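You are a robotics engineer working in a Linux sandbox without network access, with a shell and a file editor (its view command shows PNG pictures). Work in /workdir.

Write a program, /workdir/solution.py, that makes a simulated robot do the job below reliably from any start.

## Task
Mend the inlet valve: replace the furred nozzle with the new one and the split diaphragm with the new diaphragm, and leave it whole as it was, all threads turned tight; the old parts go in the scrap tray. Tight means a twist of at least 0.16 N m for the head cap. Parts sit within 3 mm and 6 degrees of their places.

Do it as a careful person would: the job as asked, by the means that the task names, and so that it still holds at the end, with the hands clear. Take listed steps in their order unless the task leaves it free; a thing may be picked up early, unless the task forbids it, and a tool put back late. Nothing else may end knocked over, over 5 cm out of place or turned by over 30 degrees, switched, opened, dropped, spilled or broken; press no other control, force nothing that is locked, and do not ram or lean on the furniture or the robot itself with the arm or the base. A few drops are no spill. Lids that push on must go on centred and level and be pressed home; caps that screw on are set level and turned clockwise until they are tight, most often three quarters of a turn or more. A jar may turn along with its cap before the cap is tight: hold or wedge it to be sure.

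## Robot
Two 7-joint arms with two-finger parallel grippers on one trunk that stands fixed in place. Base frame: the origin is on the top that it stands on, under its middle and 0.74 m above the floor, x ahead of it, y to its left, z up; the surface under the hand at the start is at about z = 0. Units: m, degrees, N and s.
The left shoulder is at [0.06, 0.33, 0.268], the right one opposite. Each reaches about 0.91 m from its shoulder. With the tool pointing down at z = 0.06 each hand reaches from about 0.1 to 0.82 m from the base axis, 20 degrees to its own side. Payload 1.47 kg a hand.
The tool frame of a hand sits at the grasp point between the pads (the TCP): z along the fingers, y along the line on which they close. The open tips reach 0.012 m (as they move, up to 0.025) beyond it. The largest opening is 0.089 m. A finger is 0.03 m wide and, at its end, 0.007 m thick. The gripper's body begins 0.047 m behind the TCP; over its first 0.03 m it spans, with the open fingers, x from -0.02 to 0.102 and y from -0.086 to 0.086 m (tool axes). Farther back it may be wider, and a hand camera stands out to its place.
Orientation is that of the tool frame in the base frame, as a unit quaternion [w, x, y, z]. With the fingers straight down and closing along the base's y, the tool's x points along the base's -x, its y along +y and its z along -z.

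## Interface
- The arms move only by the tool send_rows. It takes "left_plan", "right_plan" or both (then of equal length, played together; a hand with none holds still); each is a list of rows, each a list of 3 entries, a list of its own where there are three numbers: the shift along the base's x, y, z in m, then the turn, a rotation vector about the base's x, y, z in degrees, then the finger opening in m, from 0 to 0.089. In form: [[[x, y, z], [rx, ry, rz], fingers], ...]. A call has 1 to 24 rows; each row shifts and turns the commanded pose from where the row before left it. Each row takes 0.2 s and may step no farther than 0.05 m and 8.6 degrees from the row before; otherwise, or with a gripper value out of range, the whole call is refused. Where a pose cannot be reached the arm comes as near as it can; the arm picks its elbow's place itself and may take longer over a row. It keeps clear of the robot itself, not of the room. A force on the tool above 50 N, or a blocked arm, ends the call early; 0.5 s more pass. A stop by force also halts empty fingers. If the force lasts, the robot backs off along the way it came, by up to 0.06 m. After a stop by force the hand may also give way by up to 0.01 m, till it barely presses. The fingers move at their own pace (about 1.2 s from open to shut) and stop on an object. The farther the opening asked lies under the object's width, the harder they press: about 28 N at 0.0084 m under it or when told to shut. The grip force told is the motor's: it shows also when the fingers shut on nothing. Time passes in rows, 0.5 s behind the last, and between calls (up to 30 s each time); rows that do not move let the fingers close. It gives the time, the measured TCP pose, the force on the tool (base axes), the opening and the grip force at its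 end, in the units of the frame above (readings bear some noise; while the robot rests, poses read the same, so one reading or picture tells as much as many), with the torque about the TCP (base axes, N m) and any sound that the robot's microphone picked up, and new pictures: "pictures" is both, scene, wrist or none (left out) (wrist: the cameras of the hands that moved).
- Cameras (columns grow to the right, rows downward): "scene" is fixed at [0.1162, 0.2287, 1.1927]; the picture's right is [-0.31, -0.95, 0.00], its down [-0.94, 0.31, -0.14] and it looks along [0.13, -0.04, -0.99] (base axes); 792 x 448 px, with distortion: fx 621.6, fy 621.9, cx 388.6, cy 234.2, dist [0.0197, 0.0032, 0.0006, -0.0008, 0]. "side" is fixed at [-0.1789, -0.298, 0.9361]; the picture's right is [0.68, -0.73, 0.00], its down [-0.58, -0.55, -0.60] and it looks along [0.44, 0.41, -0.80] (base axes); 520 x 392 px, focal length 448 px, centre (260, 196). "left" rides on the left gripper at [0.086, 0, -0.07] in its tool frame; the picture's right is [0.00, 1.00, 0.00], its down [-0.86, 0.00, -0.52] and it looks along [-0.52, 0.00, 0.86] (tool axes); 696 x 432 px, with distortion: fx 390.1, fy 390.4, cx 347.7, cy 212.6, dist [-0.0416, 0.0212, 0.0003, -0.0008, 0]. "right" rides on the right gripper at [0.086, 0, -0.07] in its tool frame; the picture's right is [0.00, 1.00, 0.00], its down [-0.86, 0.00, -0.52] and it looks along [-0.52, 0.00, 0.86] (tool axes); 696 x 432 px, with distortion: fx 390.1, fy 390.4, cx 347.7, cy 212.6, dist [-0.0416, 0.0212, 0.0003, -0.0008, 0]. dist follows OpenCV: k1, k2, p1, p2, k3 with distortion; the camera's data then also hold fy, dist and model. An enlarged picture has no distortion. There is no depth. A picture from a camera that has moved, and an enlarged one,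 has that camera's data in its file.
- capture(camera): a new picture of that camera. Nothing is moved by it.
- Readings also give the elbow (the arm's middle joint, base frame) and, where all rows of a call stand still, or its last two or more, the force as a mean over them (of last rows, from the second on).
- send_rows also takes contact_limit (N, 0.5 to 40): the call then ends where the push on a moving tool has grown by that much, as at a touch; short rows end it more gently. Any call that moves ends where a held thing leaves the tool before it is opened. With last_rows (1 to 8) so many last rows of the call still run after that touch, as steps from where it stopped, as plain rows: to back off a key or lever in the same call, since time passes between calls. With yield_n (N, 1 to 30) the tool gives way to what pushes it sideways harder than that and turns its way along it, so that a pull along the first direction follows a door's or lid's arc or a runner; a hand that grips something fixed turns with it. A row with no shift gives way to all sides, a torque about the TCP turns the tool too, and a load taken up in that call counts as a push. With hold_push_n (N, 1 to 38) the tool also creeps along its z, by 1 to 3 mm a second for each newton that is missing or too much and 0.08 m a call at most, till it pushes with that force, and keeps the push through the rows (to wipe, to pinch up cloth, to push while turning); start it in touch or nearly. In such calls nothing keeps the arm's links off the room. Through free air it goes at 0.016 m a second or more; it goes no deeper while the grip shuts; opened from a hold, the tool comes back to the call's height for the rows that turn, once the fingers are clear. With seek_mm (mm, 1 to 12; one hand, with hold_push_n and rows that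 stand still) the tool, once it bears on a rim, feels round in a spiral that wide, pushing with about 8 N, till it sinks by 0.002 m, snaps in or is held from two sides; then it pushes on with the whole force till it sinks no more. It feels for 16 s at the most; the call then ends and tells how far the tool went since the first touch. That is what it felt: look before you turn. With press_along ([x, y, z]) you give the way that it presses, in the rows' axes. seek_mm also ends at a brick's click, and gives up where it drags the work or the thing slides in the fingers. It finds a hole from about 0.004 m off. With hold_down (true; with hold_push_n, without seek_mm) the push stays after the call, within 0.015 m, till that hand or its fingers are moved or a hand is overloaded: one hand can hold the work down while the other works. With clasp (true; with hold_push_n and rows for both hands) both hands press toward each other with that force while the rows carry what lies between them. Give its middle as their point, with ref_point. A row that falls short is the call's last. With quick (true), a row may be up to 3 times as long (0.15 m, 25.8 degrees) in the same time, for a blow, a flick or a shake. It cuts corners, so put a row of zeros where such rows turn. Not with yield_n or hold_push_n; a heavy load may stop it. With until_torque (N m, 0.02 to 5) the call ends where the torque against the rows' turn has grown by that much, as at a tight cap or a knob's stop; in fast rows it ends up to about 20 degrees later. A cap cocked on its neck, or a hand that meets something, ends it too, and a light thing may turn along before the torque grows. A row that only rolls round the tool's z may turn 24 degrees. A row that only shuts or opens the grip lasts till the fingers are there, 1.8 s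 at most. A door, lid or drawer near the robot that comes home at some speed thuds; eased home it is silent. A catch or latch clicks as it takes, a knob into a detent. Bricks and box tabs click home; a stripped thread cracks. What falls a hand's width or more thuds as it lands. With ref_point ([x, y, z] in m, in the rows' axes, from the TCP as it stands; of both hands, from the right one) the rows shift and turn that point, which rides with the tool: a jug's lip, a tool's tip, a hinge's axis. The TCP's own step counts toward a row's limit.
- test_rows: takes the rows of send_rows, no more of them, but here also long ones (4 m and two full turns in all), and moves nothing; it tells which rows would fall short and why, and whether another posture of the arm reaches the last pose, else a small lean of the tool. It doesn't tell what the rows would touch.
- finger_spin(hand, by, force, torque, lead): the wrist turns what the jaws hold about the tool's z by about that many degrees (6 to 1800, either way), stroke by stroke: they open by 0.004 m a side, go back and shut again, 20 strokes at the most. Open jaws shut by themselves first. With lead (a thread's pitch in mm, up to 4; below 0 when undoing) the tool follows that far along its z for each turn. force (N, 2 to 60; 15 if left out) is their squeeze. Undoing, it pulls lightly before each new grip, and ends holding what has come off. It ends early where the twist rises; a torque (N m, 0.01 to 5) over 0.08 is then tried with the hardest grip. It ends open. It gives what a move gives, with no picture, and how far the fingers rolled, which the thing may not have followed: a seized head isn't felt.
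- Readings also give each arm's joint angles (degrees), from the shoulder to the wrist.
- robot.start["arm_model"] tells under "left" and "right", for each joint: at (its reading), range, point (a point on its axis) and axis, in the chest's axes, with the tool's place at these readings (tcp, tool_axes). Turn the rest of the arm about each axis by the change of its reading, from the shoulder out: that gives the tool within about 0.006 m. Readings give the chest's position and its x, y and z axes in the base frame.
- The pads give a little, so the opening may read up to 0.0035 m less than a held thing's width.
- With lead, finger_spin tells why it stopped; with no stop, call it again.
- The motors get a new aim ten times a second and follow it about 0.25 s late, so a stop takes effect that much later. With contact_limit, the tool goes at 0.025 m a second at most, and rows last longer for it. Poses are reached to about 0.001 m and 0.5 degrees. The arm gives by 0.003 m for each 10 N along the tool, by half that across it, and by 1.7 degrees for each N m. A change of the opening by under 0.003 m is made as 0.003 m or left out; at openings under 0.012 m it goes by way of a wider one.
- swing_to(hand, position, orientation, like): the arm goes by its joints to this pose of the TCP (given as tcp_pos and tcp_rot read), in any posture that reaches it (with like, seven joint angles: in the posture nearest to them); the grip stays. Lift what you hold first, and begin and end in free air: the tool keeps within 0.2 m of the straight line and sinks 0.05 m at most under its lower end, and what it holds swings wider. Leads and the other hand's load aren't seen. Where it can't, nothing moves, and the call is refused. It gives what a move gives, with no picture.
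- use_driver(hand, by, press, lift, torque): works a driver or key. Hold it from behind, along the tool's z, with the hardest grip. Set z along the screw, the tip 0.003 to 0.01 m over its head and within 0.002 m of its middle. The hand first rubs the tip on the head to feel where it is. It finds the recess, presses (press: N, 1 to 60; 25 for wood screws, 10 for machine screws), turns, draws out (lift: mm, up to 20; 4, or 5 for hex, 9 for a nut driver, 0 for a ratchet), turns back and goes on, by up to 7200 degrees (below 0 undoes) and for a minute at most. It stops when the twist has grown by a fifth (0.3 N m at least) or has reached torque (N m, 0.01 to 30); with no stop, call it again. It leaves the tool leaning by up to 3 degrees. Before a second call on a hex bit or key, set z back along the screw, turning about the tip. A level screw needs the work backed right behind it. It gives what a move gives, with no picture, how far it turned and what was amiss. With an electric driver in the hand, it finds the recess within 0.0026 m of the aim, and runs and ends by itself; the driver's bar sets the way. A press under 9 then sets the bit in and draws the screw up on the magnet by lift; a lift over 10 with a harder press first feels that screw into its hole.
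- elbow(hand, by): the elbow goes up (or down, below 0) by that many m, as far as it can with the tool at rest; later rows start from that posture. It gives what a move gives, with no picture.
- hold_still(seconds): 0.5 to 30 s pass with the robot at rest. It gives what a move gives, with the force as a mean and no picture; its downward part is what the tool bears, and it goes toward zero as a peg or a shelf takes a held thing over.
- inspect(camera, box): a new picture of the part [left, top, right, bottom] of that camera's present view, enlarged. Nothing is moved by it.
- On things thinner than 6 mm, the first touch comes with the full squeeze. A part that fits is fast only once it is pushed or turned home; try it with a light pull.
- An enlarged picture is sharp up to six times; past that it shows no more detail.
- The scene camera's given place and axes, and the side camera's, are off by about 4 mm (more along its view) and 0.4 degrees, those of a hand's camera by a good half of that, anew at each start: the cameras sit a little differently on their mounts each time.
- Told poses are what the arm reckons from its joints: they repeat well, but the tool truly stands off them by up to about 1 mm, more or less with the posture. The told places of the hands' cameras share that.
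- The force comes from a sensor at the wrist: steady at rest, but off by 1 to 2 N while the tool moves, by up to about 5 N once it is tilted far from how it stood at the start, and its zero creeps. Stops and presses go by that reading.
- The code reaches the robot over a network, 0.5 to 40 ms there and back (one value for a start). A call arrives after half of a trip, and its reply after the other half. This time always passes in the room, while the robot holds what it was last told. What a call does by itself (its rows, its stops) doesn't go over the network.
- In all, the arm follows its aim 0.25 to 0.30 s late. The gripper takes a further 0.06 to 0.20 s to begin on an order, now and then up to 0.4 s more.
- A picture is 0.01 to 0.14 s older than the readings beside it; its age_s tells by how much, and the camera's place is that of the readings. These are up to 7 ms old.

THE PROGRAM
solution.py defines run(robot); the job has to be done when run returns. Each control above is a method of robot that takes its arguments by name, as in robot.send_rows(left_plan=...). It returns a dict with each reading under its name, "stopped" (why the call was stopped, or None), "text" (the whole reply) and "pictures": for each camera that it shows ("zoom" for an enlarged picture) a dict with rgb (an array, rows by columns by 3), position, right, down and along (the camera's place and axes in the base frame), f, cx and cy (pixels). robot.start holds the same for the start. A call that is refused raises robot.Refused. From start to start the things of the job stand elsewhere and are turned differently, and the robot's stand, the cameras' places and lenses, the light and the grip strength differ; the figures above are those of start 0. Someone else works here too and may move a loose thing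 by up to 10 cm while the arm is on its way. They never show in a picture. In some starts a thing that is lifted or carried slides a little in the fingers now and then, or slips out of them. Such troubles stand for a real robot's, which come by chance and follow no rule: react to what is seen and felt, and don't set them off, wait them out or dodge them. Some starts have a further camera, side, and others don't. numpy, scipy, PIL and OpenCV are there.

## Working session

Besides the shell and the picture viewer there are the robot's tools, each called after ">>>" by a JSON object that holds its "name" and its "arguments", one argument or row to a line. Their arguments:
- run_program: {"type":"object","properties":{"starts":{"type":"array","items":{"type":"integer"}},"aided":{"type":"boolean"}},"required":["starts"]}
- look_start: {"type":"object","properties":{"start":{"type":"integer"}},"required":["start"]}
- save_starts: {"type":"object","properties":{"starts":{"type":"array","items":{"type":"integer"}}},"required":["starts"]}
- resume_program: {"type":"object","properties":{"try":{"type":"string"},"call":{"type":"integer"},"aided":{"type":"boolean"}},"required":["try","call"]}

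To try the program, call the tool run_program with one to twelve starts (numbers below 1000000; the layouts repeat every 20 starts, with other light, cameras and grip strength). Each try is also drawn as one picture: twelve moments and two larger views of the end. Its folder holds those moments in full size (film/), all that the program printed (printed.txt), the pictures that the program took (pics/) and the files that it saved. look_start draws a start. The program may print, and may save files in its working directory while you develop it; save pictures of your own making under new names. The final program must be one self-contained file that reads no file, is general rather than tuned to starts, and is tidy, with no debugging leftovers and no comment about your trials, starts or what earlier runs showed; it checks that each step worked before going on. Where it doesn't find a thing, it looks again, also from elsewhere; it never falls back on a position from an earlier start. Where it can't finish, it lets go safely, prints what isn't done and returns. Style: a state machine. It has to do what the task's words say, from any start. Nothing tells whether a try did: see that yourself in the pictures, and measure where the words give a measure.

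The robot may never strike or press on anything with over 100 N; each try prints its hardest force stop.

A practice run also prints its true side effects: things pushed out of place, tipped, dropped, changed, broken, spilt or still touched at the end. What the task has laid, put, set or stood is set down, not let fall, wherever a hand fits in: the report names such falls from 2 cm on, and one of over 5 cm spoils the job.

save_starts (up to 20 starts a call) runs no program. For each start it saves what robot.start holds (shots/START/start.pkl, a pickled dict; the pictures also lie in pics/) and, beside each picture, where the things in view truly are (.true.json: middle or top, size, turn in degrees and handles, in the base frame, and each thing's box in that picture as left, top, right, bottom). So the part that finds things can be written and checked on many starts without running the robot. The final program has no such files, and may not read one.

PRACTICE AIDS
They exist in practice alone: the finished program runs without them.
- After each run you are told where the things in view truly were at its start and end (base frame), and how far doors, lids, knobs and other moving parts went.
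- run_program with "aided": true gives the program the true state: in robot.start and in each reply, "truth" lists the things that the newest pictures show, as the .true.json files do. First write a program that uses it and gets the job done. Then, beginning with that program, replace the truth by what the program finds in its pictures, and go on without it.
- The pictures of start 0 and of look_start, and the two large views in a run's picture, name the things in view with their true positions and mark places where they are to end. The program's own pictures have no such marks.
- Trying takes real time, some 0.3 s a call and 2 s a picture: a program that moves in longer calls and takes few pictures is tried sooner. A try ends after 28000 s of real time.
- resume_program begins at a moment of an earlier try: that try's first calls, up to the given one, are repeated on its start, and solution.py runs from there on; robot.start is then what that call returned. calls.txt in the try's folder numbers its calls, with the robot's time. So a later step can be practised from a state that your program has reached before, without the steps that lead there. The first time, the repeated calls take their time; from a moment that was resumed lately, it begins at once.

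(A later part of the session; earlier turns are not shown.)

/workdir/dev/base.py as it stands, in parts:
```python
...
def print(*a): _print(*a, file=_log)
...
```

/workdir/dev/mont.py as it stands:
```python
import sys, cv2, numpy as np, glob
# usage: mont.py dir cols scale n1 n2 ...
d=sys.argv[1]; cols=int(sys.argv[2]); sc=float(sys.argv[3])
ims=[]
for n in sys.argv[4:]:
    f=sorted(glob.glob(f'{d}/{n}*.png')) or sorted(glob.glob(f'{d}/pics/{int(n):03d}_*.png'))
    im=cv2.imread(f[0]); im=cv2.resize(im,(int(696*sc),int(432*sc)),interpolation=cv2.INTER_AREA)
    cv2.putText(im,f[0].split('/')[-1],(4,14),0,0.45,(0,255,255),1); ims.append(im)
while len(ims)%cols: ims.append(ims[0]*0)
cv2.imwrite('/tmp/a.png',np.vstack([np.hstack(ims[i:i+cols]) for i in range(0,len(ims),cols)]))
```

```bash
cd /workdir; for d in $(ls -d runs/* | tail -8); do echo $d; grep -E 'MOVED|!!' $d/log.txt | cut -c1-330; done; sed 's/ J=/ /' $(ls -d runs/* | tail -1)/log.txt | grep -v STOP| cut -c1-200
```

```text
runs/010_start1
  MOVED split diaphragm [ 0.232 -0.329  0.011] [ 0.237 -0.33   0.011] 202.6
  MOVED scrap tray [ 0.2   -0.349  0.015] [ 0.205 -0.351  0.015] 202.6
runs/010_start12
  MOVED scrap tray [ 0.247 -0.322  0.015] [ 0.256 -0.32   0.015] 156.5
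runs/010_start15
  MOVED scrap tray [ 0.319 -0.342  0.015] [ 0.328 -0.34   0.015] 166.6
runs/010_start18
runs/010_start22
  MOVED scrap tray [ 0.247 -0.258  0.015] [ 0.256 -0.256  0.015] 168.0
runs/010_start3
  MOVED scrap tray [ 0.395 -0.235  0.015] [ 0.399 -0.234  0.015] 150.9
  MOVED scrap tray [ 0.399 -0.234  0.015] [ 0.407 -0.233  0.015] 156.3
  MOVED split diaphragm [ 0.431 -0.215  0.011] [ 0.437 -0.213  0.011] 168.2
  MOVED scrap tray [ 0.407 -0.233  0.015] [ 0.412 -0.231  0.015] 168.2
runs/010_start5
runs/010_start7
  MOVED scrap tray [ 0.233 -0.29   0.015] [ 0.242 -0.288  0.015] 164.4
swing        t=4.5 left p=[0.1996, 0.6201, 0.4196] d=[-0.4, 0.1, -0.4] e=[179.9, 0.0, -0.0] F=[-0.1, 0.2, -0.1] T=[-0.03, 0.0, -0.01] w=0.0887 gf=0.2 [-44.1, -28.1, -13.7, 110.8, -6.4, 96.6, -57.0] st
swing        t=6.4 right p=[0.3794, -0.3307, 0.4197] d=[-0.6, -0.7, -0.3] e=[-90.2, -0.0, 0.2] F=[-0.6, 0.2, -0.1] T=[-0.05, -0.04, -0.01] w=0.0887 gf=0.0 [17.3, -28.3, -11.8, 111.1, -5.4, 96.6, -83.7
   got pivot pin [ 23.   0. -20.] -90.0 93 w 0.0128 t 14.4
spot [ 0.182  0.49  -0.3  ]
   lifted pivot pin [ 22.   0. -20.] -90.0 93 w 0.0128 t 15.4
   over pivot pin [ 23.   0. -20.] -90.0 93 w 0.0128 t 18.6
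   low pivot pin [ 23.  -0. -19.] -90.0 93 w 0.0128 t 22.0
   put [ 0.023 -0.002  0.007] 90
   got float arm [ 0. 47. -8.] -90.0 0 w 0.0539 t 33.5
spot [ 0.106  0.49  -0.19 ]
   lifted float arm [ 0. 48. -8.] -90.0 0 w 0.0539 t 34.9
   over float arm [-0. 48. -8.] -90.0 0 w 0.0539 t 36.9
   low float arm [ 0. 47. -8.] -90.0 0 w 0.0539 t 39.1
   put [-3.33066907e-16  4.80000000e-02  3.70000000e-02] 0
   got head cap [  1.  -1. -14.] -24.0 0 w 0.0508 t 134.2
spot [ 0.082  0.39  -0.3  ]
   lifted head cap [  0.   0. -13.] -24.0 0 w 0.0508 t 135.4
   over head cap [  0.  -0. -13.] -24.0 0 w 0.0508 t 138.6
   low head cap [  0.   0. -13.] -24.0 0 w 0.0508 t 140.6
   put [-2.22044605e-16  0.00000000e+00  2.90000000e-02] 0
   got split diaphragm [ -0.  -0. -23.] -90.0 0 w 0.0104 t 152.4
   lifted split diaphragm [  1.   0. -24.] -90.0 0 w 0.0104 t 153.6
   over split diaphragm [  0.  -0. -23.] -99.0 1 w 0.0104 t 156.6
   low split diaphragm [ -1.   0. -24.] -99.0 1 w 0.0104 t 158.6
  MOVED scrap tray [ 0.233 -0.29   0.015] [ 0.242 -0.288  0.015] 164.4
   put [0.007 0.001 0.011] 0
   got seat ring [  0.   0. -20.] -90.0 0 w 0.0389 t 170.7
spot [ 0.053  0.35  -0.22 ]
   lifted seat ring [  0.  -0. -20.] -90.0 0 w 0.0389 t 172.1
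   over seat ring [  0.   1. -20.] -90.0 0 w 0.0389 t 174.7
   low seat ring [ -1.   1. -20.] -90.0 0 w 0.0389 t 176.7
   put [-2.22044605e-16 -8.32667268e-17  1.10000000e-02] 0
   got furred nozzle [  0.  -0. -27.] -90.0 0 w 0.0159 t 189.3
   lifted furred nozzle [  0.  -0. -28.] -90.0 0 w 0.0159 t 190.7
   over furred nozzle [ -0.   0. -27.] -90.0 0 w 0.0159 t 194.1
   low furred nozzle [ -0.  -1. -27.] -72.0 0 w 0.0159 t 196.1
   put [0.001 0.    0.018] 0
```

```bash
cd /workdir; cat > dev/f1.py <<'EOF'
import pickle, numpy as np, cv2
from scipy.spatial.transform import Rotation as Rot
def q2R(q): return Rot.from_quat([q[1], q[2], q[3], q[0]]).as_matrix()
ims=[]
for i in (0,1,2,3,4,5):
    s=pickle.load(open(f'shots/{i}/start.pkl','rb'))
    for h in ('left','right'):
        c=s['pictures'][h]; R=q2R(s[h+'_tcp_rot']); p=np.array(s[h+'_tcp_pos'])
        if i<2: print(i,h,(R.T@(c['position']-p)).round(4),(R.T@c['along']).round(4),(R.T@c['right']).round(4),s[h+'_grip_width'])
        if h=='right' and i<3:
            im=(255*(c['rgb'][260:432,40:220,::-1]/255.)**0.55).astype(np.uint8)
            ims.append(cv2.resize(im,None,fx=2.5,fy=2.5,interpolation=cv2.INTER_CUBIC))
cv2.imwrite('/tmp/a.png',np.hstack(ims))
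EOF
python3 dev/f1.py; cat runs/007_start0/pics/225_right.json; echo; cat runs/007_start0/pics/226_zoom.json
```

```text
0 left [ 0.0856  0.0005 -0.0701] [-5.163e-01  3.000e-04  8.564e-01] [-0.0016  1.     -0.0013] 0.0888
0 right [ 0.0854  0.0003 -0.0708] [-5.163e-01  2.000e-04  8.565e-01] [-1.e-04  1.e+00 -3.e-04] 0.0888
1 left [ 0.0861  0.0001 -0.0701] [-5.184e-01  2.000e-04  8.551e-01] [-0.0021  1.     -0.0016] 0.0887
1 right [ 0.0856  0.0002 -0.0705] [-5.191e-01  1.000e-04  8.548e-01] [-0.0016  1.     -0.001 ] 0.0887
{"position": [0.2437, 0.1751, 0.2897], "right": [0.0022, 1.0, 0.0008], "down": [0.8548, -0.0022, 0.5189], "along": [0.5189, -0.0004, -0.8548], "f": 390.1, "cx": 347.7, "cy": 212.6, "fy": 390.4, "dist": [-0.0416, 0.0212, 0.0003, -0.0008, 0], "model": "radial", "age_s": 0.023}
{"position": [0.2437, 0.1751, 0.2897], "right": [0.0022, 1.0, 0.0008], "down": [0.8548, -0.0022, 0.519], "along": [0.519, -0.0005, -0.8548], "f": 1936.1, "cx": 351.2, "cy": 262.2, "age_s": 0.053}
```

View /tmp/a.png

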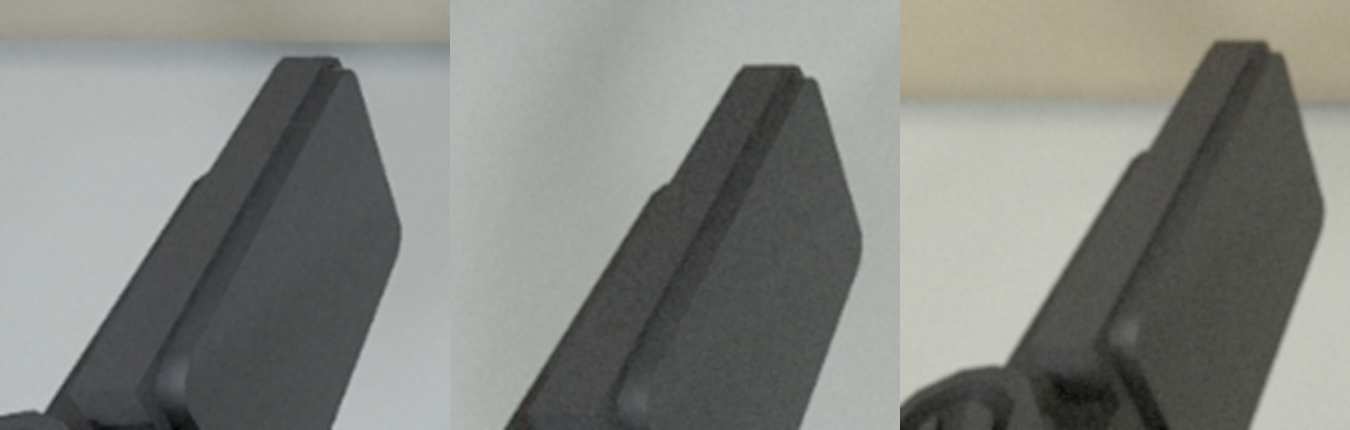

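```bash
mkdir -p /workdir/src; cd /workdir; cat > src/p1_geometry.py <<'EOF'
"""Mend the inlet valve: strip it, scrap the old nozzle and diaphragm, and build it up with the new ones.

The hand cameras are calibrated on the fingers. Every thing is found by its colour and then measured by
fitting the edges of its shape. Grips and paths are chosen for clearance. A state machine runs the steps,
checks each one and repeats it where it did not work.
"""
import itertools
from enum import Enum, auto

import cv2
import numpy as np
from scipy.spatial.transform import Rotation

MM = 0.001
X, Y, Z = np.eye(3)


class Trouble(Exception):
    """A step did not work; it may be tried again."""


# ---------------------------------------------------------------------------------------------- poses

def shift(x=0.0, y=0.0, z=0.0):
    pose = np.eye(4)
    pose[:3, 3] = x, y, z
    return pose


def turn(axis, degrees=1.0):
    """A turn about the origin, by the rotation vector axis * degrees."""
    pose = np.eye(4)
    pose[:3, :3] = cv2.Rodrigues(np.radians(np.asarray(axis, float) * degrees))[0]
    return pose


def inverse(pose):
    result = np.eye(4)
    result[:3, :3] = pose[:3, :3].T
    result[:3, 3] = -pose[:3, :3].T @ pose[:3, 3]
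    return result


def apply(pose, points):
    return np.asarray(points) @ pose[:3, :3].T + pose[:3, 3]


def raised(pose, height):
    return shift(z=height) @ pose


def unit(vectors):
    vectors = np.asarray(vectors, float)
    return vectors / np.maximum(np.linalg.norm(vectors, axis=-1, keepdims=True), 1e-12)


def length(vector):
    return float(np.linalg.norm(vector))


def heading(vector):
    return float(np.degrees(np.arctan2(vector[1], vector[0])))


def wrapped(degrees):
    return (degrees + 180.0) % 360.0 - 180.0


def angle(a, b):
    return float(np.degrees(np.arccos(np.clip(unit(a) @ unit(b), -1.0, 1.0))))


def turn_between(start, end):
    """The rotation vector, in degrees and base axes, from one pose to another."""
    return Rotation.from_matrix(end[:3, :3] @ start[:3, :3].T).as_rotvec(degrees=True)


def aligning(a, b):
    """The shortest turn that takes direction a to direction b."""
    axis = np.cross(a, b)
    if length(axis) < 1e-9:
        axis = np.cross(a, X if abs(a[0]) < 0.9 else Y)
    return turn(unit(axis), angle(a, b))


def placed(position, rotation):
    pose = rotation.copy()
    pose[:3, 3] = position
    return pose


# --------------------------------------------------------------------------------------------- solids

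class Solid:
    """A simple solid, centred in its own frame. Its sizes are given in mm and kept in m."""

    def __init__(self, middle, half, frame, drawn):
        self.half = np.abs(half) * MM
        self.frame = (np.eye(4) if frame is None else frame) @ shift(*(np.asarray(middle) * MM))
        self.drawn = drawn

    def hides(self, points, eye):
        """Which of the points lie behind this solid, seen from the eye."""
        ray = eye - points
        ray[np.abs(ray) < 1e-9] = 1e-9
        a, b = (-self.half - points) / ray, (self.half - points) / ray
        enter = np.maximum(np.minimum(a, b).max(1), 0.0)
        leave = np.minimum(np.maximum(a, b).min(1), 1.0)
        hidden = leave > enter
        if hidden.any():
            along = enter[hidden, None] + (leave - enter)[hidden, None] * np.linspace(0.03, 0.97, 14)
            probes = points[hidden, None] + along[..., None] * ray[hidden, None]
            hidden[hidden] = (self.distance(probes) < -0.12 * MM).any(1)
        return hidden


class Box(Solid):
    """A box between the given x, y and z limits, its edges rounded by bevel."""

    def __init__(self, x, y, z, bevel=0.0, frame=None, drawn=True):
        limits = np.array([x, y, z], float)
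        super().__init__(limits.mean(1), (limits[:, 1] - limits[:, 0]) / 2, frame, drawn)
        self.bevel = bevel * MM

    def distance(self, points):
        out = np.abs(points) - (self.half - self.bevel)
        return np.linalg.norm(np.maximum(out, 0.0), axis=-1) + np.minimum(out.max(-1), 0.0) - self.bevel

    def hull(self):
        signs = np.array(list(itertools.product((-1, 1), repeat=3)))
        if not self.bevel:
            return signs * self.half
        return np.vstack([signs * (self.half - self.bevel * (1 - axis)) for axis in np.eye(3)])

    def skin(self, step):
        ticks = [np.linspace(-h, h, int(np.ceil(2 * h / step)) + 1) for h in self.half]
        grid = np.stack(np.meshgrid(*ticks), -1).reshape(-1, 3)
        grid = grid[(np.abs(grid) > self.half - 1e-9).any(1)]
        core = np.clip(grid, self.bevel - self.half, self.half - self.bevel)
        return core + unit(grid - core) * self.bevel

    def edges(self, eye, step):
        """Points and tangents of the lines that may show as edges from the eye."""
        core = self.half - self.bevel
        for k, signs in itertools.product(range(3), itertools.product((-1, 1), repeat=2)):
            across = [(k + 1) % 3, (k + 2) % 3]
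            facing = np.array(signs) * eye[across] > self.half[across]
            if not facing.any() or (facing.all() and self.bevel > 1.2 * MM):
                continue
            corner, outward = np.zeros(3), np.zeros(3)
            corner[across], outward[across] = signs * core[across], signs
            normal = unit(outward if facing.all() else np.cross(np.eye(3)[k], eye - corner))
            along = np.linspace(-0.9, 0.9, int(2 * core[k] / step) + 2) * core[k]
            points = corner + normal * np.sign(normal @ outward) * self.bevel + np.outer(along, np.eye(3)[k])
            yield points, np.tile(np.eye(3)[k], (len(points), 1))


class Round(Solid):
    """A cylinder, cone or tube about z. Radius and bore are numbers, or pairs for its foot and its top."""

    def __init__(self, radius, z, bore=0.0, at=(0, 0), frame=None, drawn=True, rims=(True, True)):
        self.radius, self.bore = np.broadcast_to(radius, 2) * MM, np.broadcast_to(bore, 2) * MM
        widest = np.max(radius)
        super().__init__([*at, np.mean(z)], [widest, widest, (z[1] - z[0]) / 2], frame, drawn)
        self.rims = rims

    def distance(self, points):
        reach, z = np.hypot(points[..., 0], points[..., 1]), points[..., 2]
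        ends = (-self.half[2], self.half[2])
        side = reach - np.interp(z, ends, self.radius)
        if self.bore.any():
            side = np.maximum(side, np.interp(z, ends, self.bore) - reach)
        end = np.abs(z) - self.half[2]
        return np.hypot(np.maximum(side, 0.0), np.maximum(end, 0.0)) + np.minimum(np.maximum(side, end), 0.0)

    @staticmethod
    def circle(radius, z, count):
        a = np.arange(count) * 2 * np.pi / count
        return np.stack([radius * np.cos(a), radius * np.sin(a), np.full(count, z)], 1)

    def hull(self):
        return np.vstack([self.circle(r, s * self.half[2], 20) for r, s in zip(self.radius, (-1, 1))])

    def skin(self, step):
        height = self.half[2]
        levels = np.linspace(-height, height, int(np.ceil(2 * height / step)) + 1)
        rings = [(np.interp(z, (-height, height), self.radius), z) for z in levels]
        for outer, inner, z in zip(self.radius, self.bore, (-height, height)):
            rings += [(r, z) for r in np.arange(inner, outer - step / 2, step)]
        return np.vstack([self.circle(r, z, int(2 * np.pi * r / step) + 4) for r, z in rings])

    def edges(self, eye, step):
        """Points and tangents of the rims, and of the two lines where the side turns away from the eye."""
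        height = self.half[2]
        for outer, inner, z, shown in zip(self.radius, self.bore, (-height, height), self.rims):
            for radius in (outer, inner):
                if shown and radius > 0:
                    points = self.circle(radius, z, int(2 * np.pi * radius / step) + 8)
                    yield points, unit(np.cross(Z, points))
        seen = self.radius.mean() + (self.radius[1] - self.radius[0]) * eye[2] / (2 * height)
        if abs(seen) < np.hypot(*eye[:2]) and height > step / 2:
            for side in (-1, 1):
                a = np.arctan2(eye[1], eye[0]) + side * np.arccos(seen / np.hypot(*eye[:2]))
                foot, top = (np.array([r * np.cos(a), r * np.sin(a), z])
                             for r, z in zip(self.radius, (-height, height)))
                points = foot + np.outer(np.linspace(0.1, 0.9, int(2 * height / step) + 1), top - foot)
                yield points, np.tile(unit(top - foot), (len(points), 1))


class Shape:
    """A rigid thing made of solids. A scene is a list of (shape, pose) pairs."""

    def __init__(self, *solids):
        self.solids = solids
        self.hulls = [apply(solid.frame, solid.hull()) for solid in solids]
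        self.corners = np.vstack(self.hulls)
        self.low, self.high = self.corners.min(0), self.corners.max(0)
        self.middle, self.size = (self.low + self.high) / 2, self.high - self.low
        self._skins = {}

    def distance(self, points):
        return np.min([solid.distance(apply(inverse(solid.frame), points)) for solid in self.solids], 0)

    def skin(self, step):
        """Points all over the surface."""
        if step not in self._skins:
            self._skins[step] = np.vstack([apply(solid.frame, solid.skin(step)) for solid in self.solids])
        return self._skins[step]

    def edges(self, eye, step):
        points, tangents = [], []
        for solid in self.solids:
            if solid.drawn:
                for line, along in solid.edges(apply(inverse(solid.frame), eye), step):
                    points.append(apply(solid.frame, line))
                    tangents.append(along @ solid.frame[:3, :3].T)
        return np.vstack(points), np.vstack(tangents)


def hidden(points, eye, scene):
    """Which of the points something in the scene hides from the eye."""
    result = np.zeros(len(points), bool)
    for shape, pose in scene:
        for solid in shape.solids:
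            back = inverse(pose @ solid.frame)
            result |= solid.hides(apply(back, points), apply(back, eye))
    return result

EOF
cat > dev/meas.py <<'EOF'
import sys, json, glob, numpy as np, cv2
sys.path.insert(0,'/workdir/src')
def load(run, n):
    f=glob.glob(f'/workdir/runs/{run}*/pics/{n:03d}_*.json'); f=[x for x in f if 'true' not in x][0]
    c=json.load(open(f)); c={k:(np.array(v) if isinstance(v,list) else v) for k,v in c.items()}
    c['rgb']=cv2.imread(f[:-5]+'.png')[:,:,::-1].copy(); return c
def ray(c,u,v):
    K=np.array([[c['f'],0,c['cx']],[0,c.get('fy',c['f']),c['cy']],[0,0,1]])
    x,y=cv2.undistortPoints(np.array([[[u,v]]],float),K,c.get('dist',np.zeros(5)))[0,0]
    return c['along']+x*c['right']+y*c['down']
def hit(c,u,v,axis,val):
    d=ray(c,u,v); t=(val-c['position'][axis])/d[axis]; return c['position']+t*d
EOF
python3 - <<'EOF'
import sys; sys.path.insert(0,'/workdir/dev')
from meas import *
V=np.array([0.33,0.175,0])
def P(tag,c,pts,axis,val): print(tag,[((hit(c,u,v,axis,val)-V)*1000).round(1).tolist() for u,v in pts])
c=load('007',225)
P('plate',c,[(33,53),(418,50),(408,170)],2,0.006)
P('bolts',c,[(51,69),(402,66)],2,0.009)
P('washer',c,[(317,115),(375,115),(346,85)],2,0.008)
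P('rest',c,[(97,137),(124,208),(0,135)],2,0.110)
P('restpost',c,[(135,105),(147,120)],2,0.006)
P('post front',c,[(224,138),(253,138),(252,152),(303,150)],0,0.322)
P('nozzle',c,[(345,204)],2,0.140)
c=load('003',61)
P('side',c,[(232,10),(307,10),(230,363),(313,363),(230,283),(271,332),(235,332),(308,332)],0,0.321)
P('bar',c,[(0,297),(0,352),(560,352),(560,296)],0,0.3265)
c=load('004',64)
EOF
python3 dev/mont.py runs/002_start0 2 1 16 19 ; cp /tmp/a.png /tmp/b.png;  python3 dev/mont.py runs/003_start0 2 1 52 60; python3 -c "
import cv2,numpy as np
cv2.imwrite('/tmp/a.png',np.vstack([cv2.imread('/tmp/a.png'),cv2.imread('/tmp/b.png')]))"
```

```text
plate [[-43.8, -217.2, 6.0], [-43.9, 48.3, 6.0], [46.2, 48.3, 6.0]]
bolts [[-33.7, -206.7, 9.0], [-33.9, 37.7, 9.0]]
washer [[0.8, -22.4, 8.0], [0.9, 20.2, 8.0], [-20.8, -1.0, 8.0]]
rest [[-20.7, -122.1, 110.0], [19.5, -120.8, 110.0], [-22.1, -169.7, 110.0]]
restpost [[-7.1, -156.3, 6.0], [4.3, -150.4, 6.0]]
post front [[-8.0, -70.4, 78.5], [-8.0, -53.7, 78.8], [-8.0, -49.9, 99.5], [-8.0, -23.5, 97.1]]
nozzle [[0.1, -1.2, 140.0]]
side [[-9.0, -68.8, 115.9], [-9.0, -53.1, 116.0], [-9.0, -68.5, 184.0], [-9.0, -52.8, 184.0], [-9.0, -68.6, 169.8], [-9.0, -60.7, 178.6], [-9.0, -67.6, 178.5], [-9.0, -53.7, 178.6]]
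bar [[-3.5, -114.6, 172.9], [-3.5, -113.8, 183.0], [-3.5, -4.3, 183.3], [-3.5, -3.4, 173.0]]
```

View /tmp/a.png

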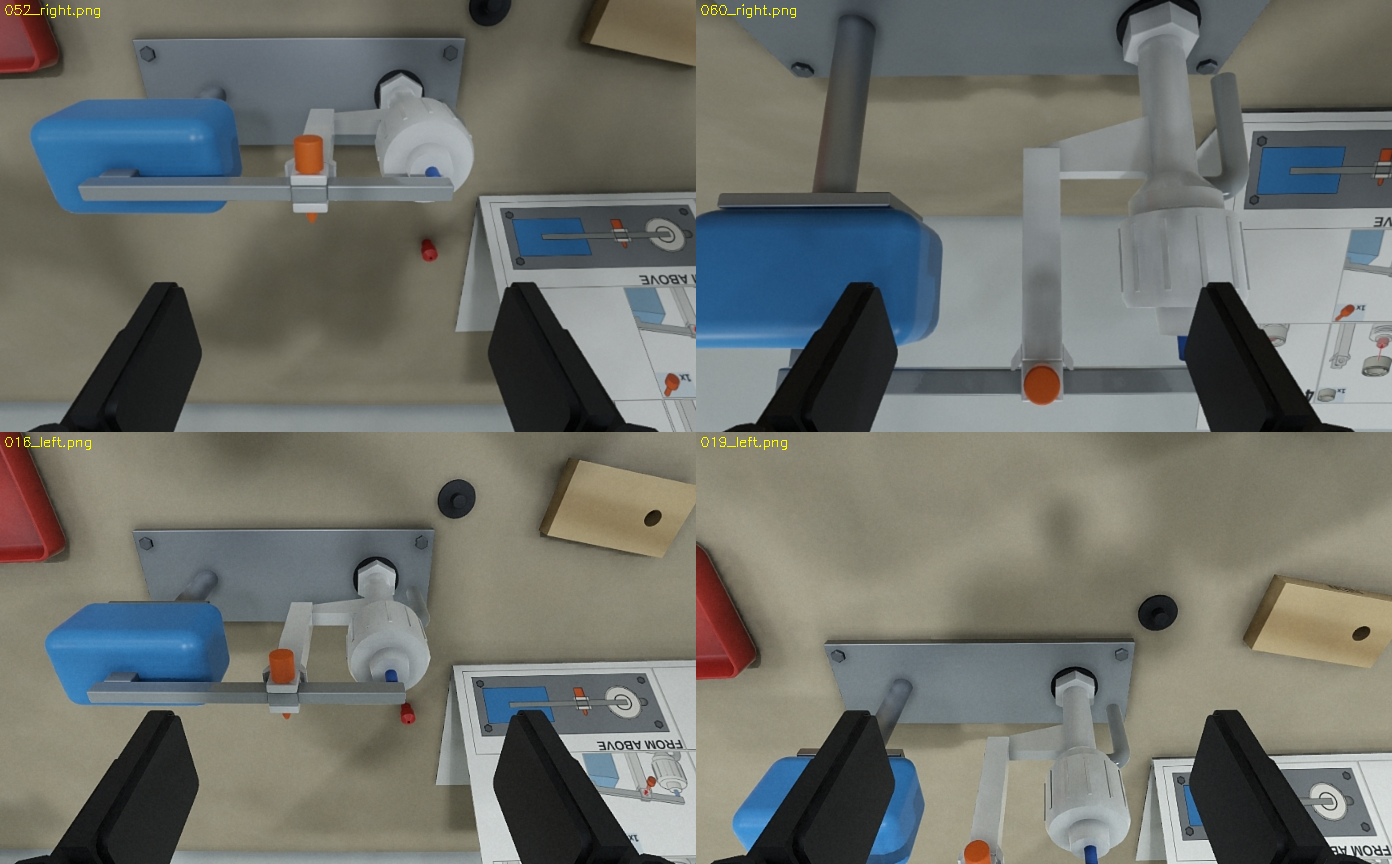

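```bash
cd /workdir; ls; ls dev src runs | head -100; cat src/p1_geometry.py
```

```text
dev
pics
runs
shots
solution.py
src
start0
dev:
base.py
e1.py
e2.py
e3.py
e4.py
e5.py
e6.py
e7.py
e8.py
f1.py
last.sh
meas.py
mont.py

runs:
002_start0
003_start0
004_start0
005_start0
006_start0
007_start0
008_start0
009_start0
010_start1
010_start12
010_start15
010_start18
010_start22
010_start3
010_start5
010_start7

src:
p1_geometry.py
"""Mend the inlet valve: strip it, scrap the old nozzle and diaphragm, and build it up with the new ones.

The hand cameras are calibrated on the fingers. Every thing is found by its colour and then measured by
fitting the edges of its shape. Grips and paths are chosen for clearance. A state machine runs the steps,
checks each one and repeats it where it did not work.
"""
import itertools
from enum import Enum, auto

import cv2
import numpy as np
from scipy.spatial.transform import Rotation

MM = 0.001
X, Y, Z = np.eye(3)


class Trouble(Exception):
    """A step did not work; it may be tried again."""


# ---------------------------------------------------------------------------------------------- poses

def shift(x=0.0, y=0.0, z=0.0):
    pose = np.eye(4)
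    pose[:3, 3] = x, y, z
    return pose


def turn(axis, degrees=1.0):
    """A turn about the origin, by the rotation vector axis * degrees."""
    pose = np.eye(4)
    pose[:3, :3] = cv2.Rodrigues(np.radians(np.asarray(axis, float) * degrees))[0]
    return pose


def inverse(pose):
    result = np.eye(4)
    result[:3, :3] = pose[:3, :3].T
    result[:3, 3] = -pose[:3, :3].T @ pose[:3, 3]
    return result


def apply(pose, points):
    return np.asarray(points) @ pose[:3, :3].T + pose[:3, 3]


def raised(pose, height):
    return shift(z=height) @ pose


def unit(vectors):
    vectors = np.asarray(vectors, float)
    return vectors / np.maximum(np.linalg.norm(vectors, axis=-1, keepdims=True), 1e-12)


def length(vector):
    return float(np.linalg.norm(vector))


def heading(vector):
    return float(np.degrees(np.arctan2(vector[1], vector[0])))


def wrapped(degrees):
    return (degrees + 180.0) % 360.0 - 180.0


def angle(a, b):
    return float(np.degrees(np.arccos(np.clip(unit(a) @ unit(b), -1.0, 1.0))))


def turn_between(start, end):
    """The rotation vector, in degrees and base axes, from one pose to another."""
    return Rotation.from_matrix(end[:3, :3] @ start[:3, :3].T).as_rotvec(degrees=True)


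def aligning(a, b):
    """The shortest turn that takes direction a to direction b."""
    axis = np.cross(a, b)
    if length(axis) < 1e-9:
        axis = np.cross(a, X if abs(a[0]) < 0.9 else Y)
    return turn(unit(axis), angle(a, b))


def placed(position, rotation):
    pose = rotation.copy()
    pose[:3, 3] = position
    return pose


# --------------------------------------------------------------------------------------------- solids

class Solid:
    """A simple solid, centred in its own frame. Its sizes are given in mm and kept in m."""

    def __init__(self, middle, half, frame, drawn):
        self.half = np.abs(half) * MM
        self.frame = (np.eye(4) if frame is None else frame) @ shift(*(np.asarray(middle) * MM))
        self.drawn = drawn

    def hides(self, points, eye):
        """Which of the points lie behind this solid, seen from the eye."""
        ray = eye - points
        ray[np.abs(ray) < 1e-9] = 1e-9
        a, b = (-self.half - points) / ray, (self.half - points) / ray
        enter = np.maximum(np.minimum(a, b).max(1), 0.0)
        leave = np.minimum(np.maximum(a, b).min(1), 1.0)
        hidden = leave > enter
        if hidden.any():
            along = enter[hidden, None] + (leave - enter)[hidden, None] * np.linspace(0.03, 0.97, 14)
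            probes = points[hidden, None] + along[..., None] * ray[hidden, None]
            hidden[hidden] = (self.distance(probes) < -0.12 * MM).any(1)
        return hidden


class Box(Solid):
    """A box between the given x, y and z limits, its edges rounded by bevel."""

    def __init__(self, x, y, z, bevel=0.0, frame=None, drawn=True):
        limits = np.array([x, y, z], float)
        super().__init__(limits.mean(1), (limits[:, 1] - limits[:, 0]) / 2, frame, drawn)
        self.bevel = bevel * MM

    def distance(self, points):
        out = np.abs(points) - (self.half - self.bevel)
        return np.linalg.norm(np.maximum(out, 0.0), axis=-1) + np.minimum(out.max(-1), 0.0) - self.bevel

    def hull(self):
        signs = np.array(list(itertools.product((-1, 1), repeat=3)))
        if not self.bevel:
            return signs * self.half
        return np.vstack([signs * (self.half - self.bevel * (1 - axis)) for axis in np.eye(3)])

    def skin(self, step):
        ticks = [np.linspace(-h, h, int(np.ceil(2 * h / step)) + 1) for h in self.half]
        grid = np.stack(np.meshgrid(*ticks), -1).reshape(-1, 3)
        grid = grid[(np.abs(grid) > self.half - 1e-9).any(1)]
        core = np.clip(grid, self.bevel - self.half, self.half - self.bevel)
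        return core + unit(grid - core) * self.bevel

    def edges(self, eye, step):
        """Points and tangents of the lines that may show as edges from the eye."""
        core = self.half - self.bevel
        for k, signs in itertools.product(range(3), itertools.product((-1, 1), repeat=2)):
            across = [(k + 1) % 3, (k + 2) % 3]
            facing = np.array(signs) * eye[across] > self.half[across]
            if not facing.any() or (facing.all() and self.bevel > 1.2 * MM):
                continue
            corner, outward = np.zeros(3), np.zeros(3)
            corner[across], outward[across] = signs * core[across], signs
            normal = unit(outward if facing.all() else np.cross(np.eye(3)[k], eye - corner))
            along = np.linspace(-0.9, 0.9, int(2 * core[k] / step) + 2) * core[k]
            points = corner + normal * np.sign(normal @ outward) * self.bevel + np.outer(along, np.eye(3)[k])
            yield points, np.tile(np.eye(3)[k], (len(points), 1))


class Round(Solid):
    """A cylinder, cone or tube about z. Radius and bore are numbers, or pairs for its foot and its top."""

    def __init__(self, radius, z, bore=0.0, at=(0, 0), frame=None, drawn=True, rims=(True, True)):
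        self.radius, self.bore = np.broadcast_to(radius, 2) * MM, np.broadcast_to(bore, 2) * MM
        widest = np.max(radius)
        super().__init__([*at, np.mean(z)], [widest, widest, (z[1] - z[0]) / 2], frame, drawn)
        self.rims = rims

    def distance(self, points):
        reach, z = np.hypot(points[..., 0], points[..., 1]), points[..., 2]
        ends = (-self.half[2], self.half[2])
        side = reach - np.interp(z, ends, self.radius)
        if self.bore.any():
            side = np.maximum(side, np.interp(z, ends, self.bore) - reach)
        end = np.abs(z) - self.half[2]
        return np.hypot(np.maximum(side, 0.0), np.maximum(end, 0.0)) + np.minimum(np.maximum(side, end), 0.0)

    @staticmethod
    def circle(radius, z, count):
        a = np.arange(count) * 2 * np.pi / count
        return np.stack([radius * np.cos(a), radius * np.sin(a), np.full(count, z)], 1)

    def hull(self):
        return np.vstack([self.circle(r, s * self.half[2], 20) for r, s in zip(self.radius, (-1, 1))])

    def skin(self, step):
        height = self.half[2]
        levels = np.linspace(-height, height, int(np.ceil(2 * height / step)) + 1)
        rings = [(np.interp(z, (-height, height), self.radius), z) for z in levels]
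        for outer, inner, z in zip(self.radius, self.bore, (-height, height)):
            rings += [(r, z) for r in np.arange(inner, outer - step / 2, step)]
        return np.vstack([self.circle(r, z, int(2 * np.pi * r / step) + 4) for r, z in rings])

    def edges(self, eye, step):
        """Points and tangents of the rims, and of the two lines where the side turns away from the eye."""
        height = self.half[2]
        for outer, inner, z, shown in zip(self.radius, self.bore, (-height, height), self.rims):
            for radius in (outer, inner):
                if shown and radius > 0:
                    points = self.circle(radius, z, int(2 * np.pi * radius / step) + 8)
                    yield points, unit(np.cross(Z, points))
        seen = self.radius.mean() + (self.radius[1] - self.radius[0]) * eye[2] / (2 * height)
        if abs(seen) < np.hypot(*eye[:2]) and height > step / 2:
            for side in (-1, 1):
                a = np.arctan2(eye[1], eye[0]) + side * np.arccos(seen / np.hypot(*eye[:2]))
                foot, top = (np.array([r * np.cos(a), r * np.sin(a), z])
                             for r, z in zip(self.radius, (-height, height)))
                points = foot + np.outer(np.linspace(0.1, 0.9, int(2 * height / step) + 1), top - foot)
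                yield points, np.tile(unit(top - foot), (len(points), 1))


class Shape:
    """A rigid thing made of solids. A scene is a list of (shape, pose) pairs."""

    def __init__(self, *solids):
        self.solids = solids
        self.hulls = [apply(solid.frame, solid.hull()) for solid in solids]
        self.corners = np.vstack(self.hulls)
        self.low, self.high = self.corners.min(0), self.corners.max(0)
        self.middle, self.size = (self.low + self.high) / 2, self.high - self.low
        self._skins = {}

    def distance(self, points):
        return np.min([solid.distance(apply(inverse(solid.frame), points)) for solid in self.solids], 0)

    def skin(self, step):
        """Points all over the surface."""
        if step not in self._skins:
            self._skins[step] = np.vstack([apply(solid.frame, solid.skin(step)) for solid in self.solids])
        return self._skins[step]

    def edges(self, eye, step):
        points, tangents = [], []
        for solid in self.solids:
            if solid.drawn:
                for line, along in solid.edges(apply(inverse(solid.frame), eye), step):
                    points.append(apply(solid.frame, line))
                    tangents.append(along @ solid.frame[:3, :3].T)
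        return np.vstack(points), np.vstack(tangents)


def hidden(points, eye, scene):
    """Which of the points something in the scene hides from the eye."""
    result = np.zeros(len(points), bool)
    for shape, pose in scene:
        for solid in shape.solids:
            back = inverse(pose @ solid.frame)
            result |= solid.hides(apply(back, points), apply(back, eye))
    return result
```

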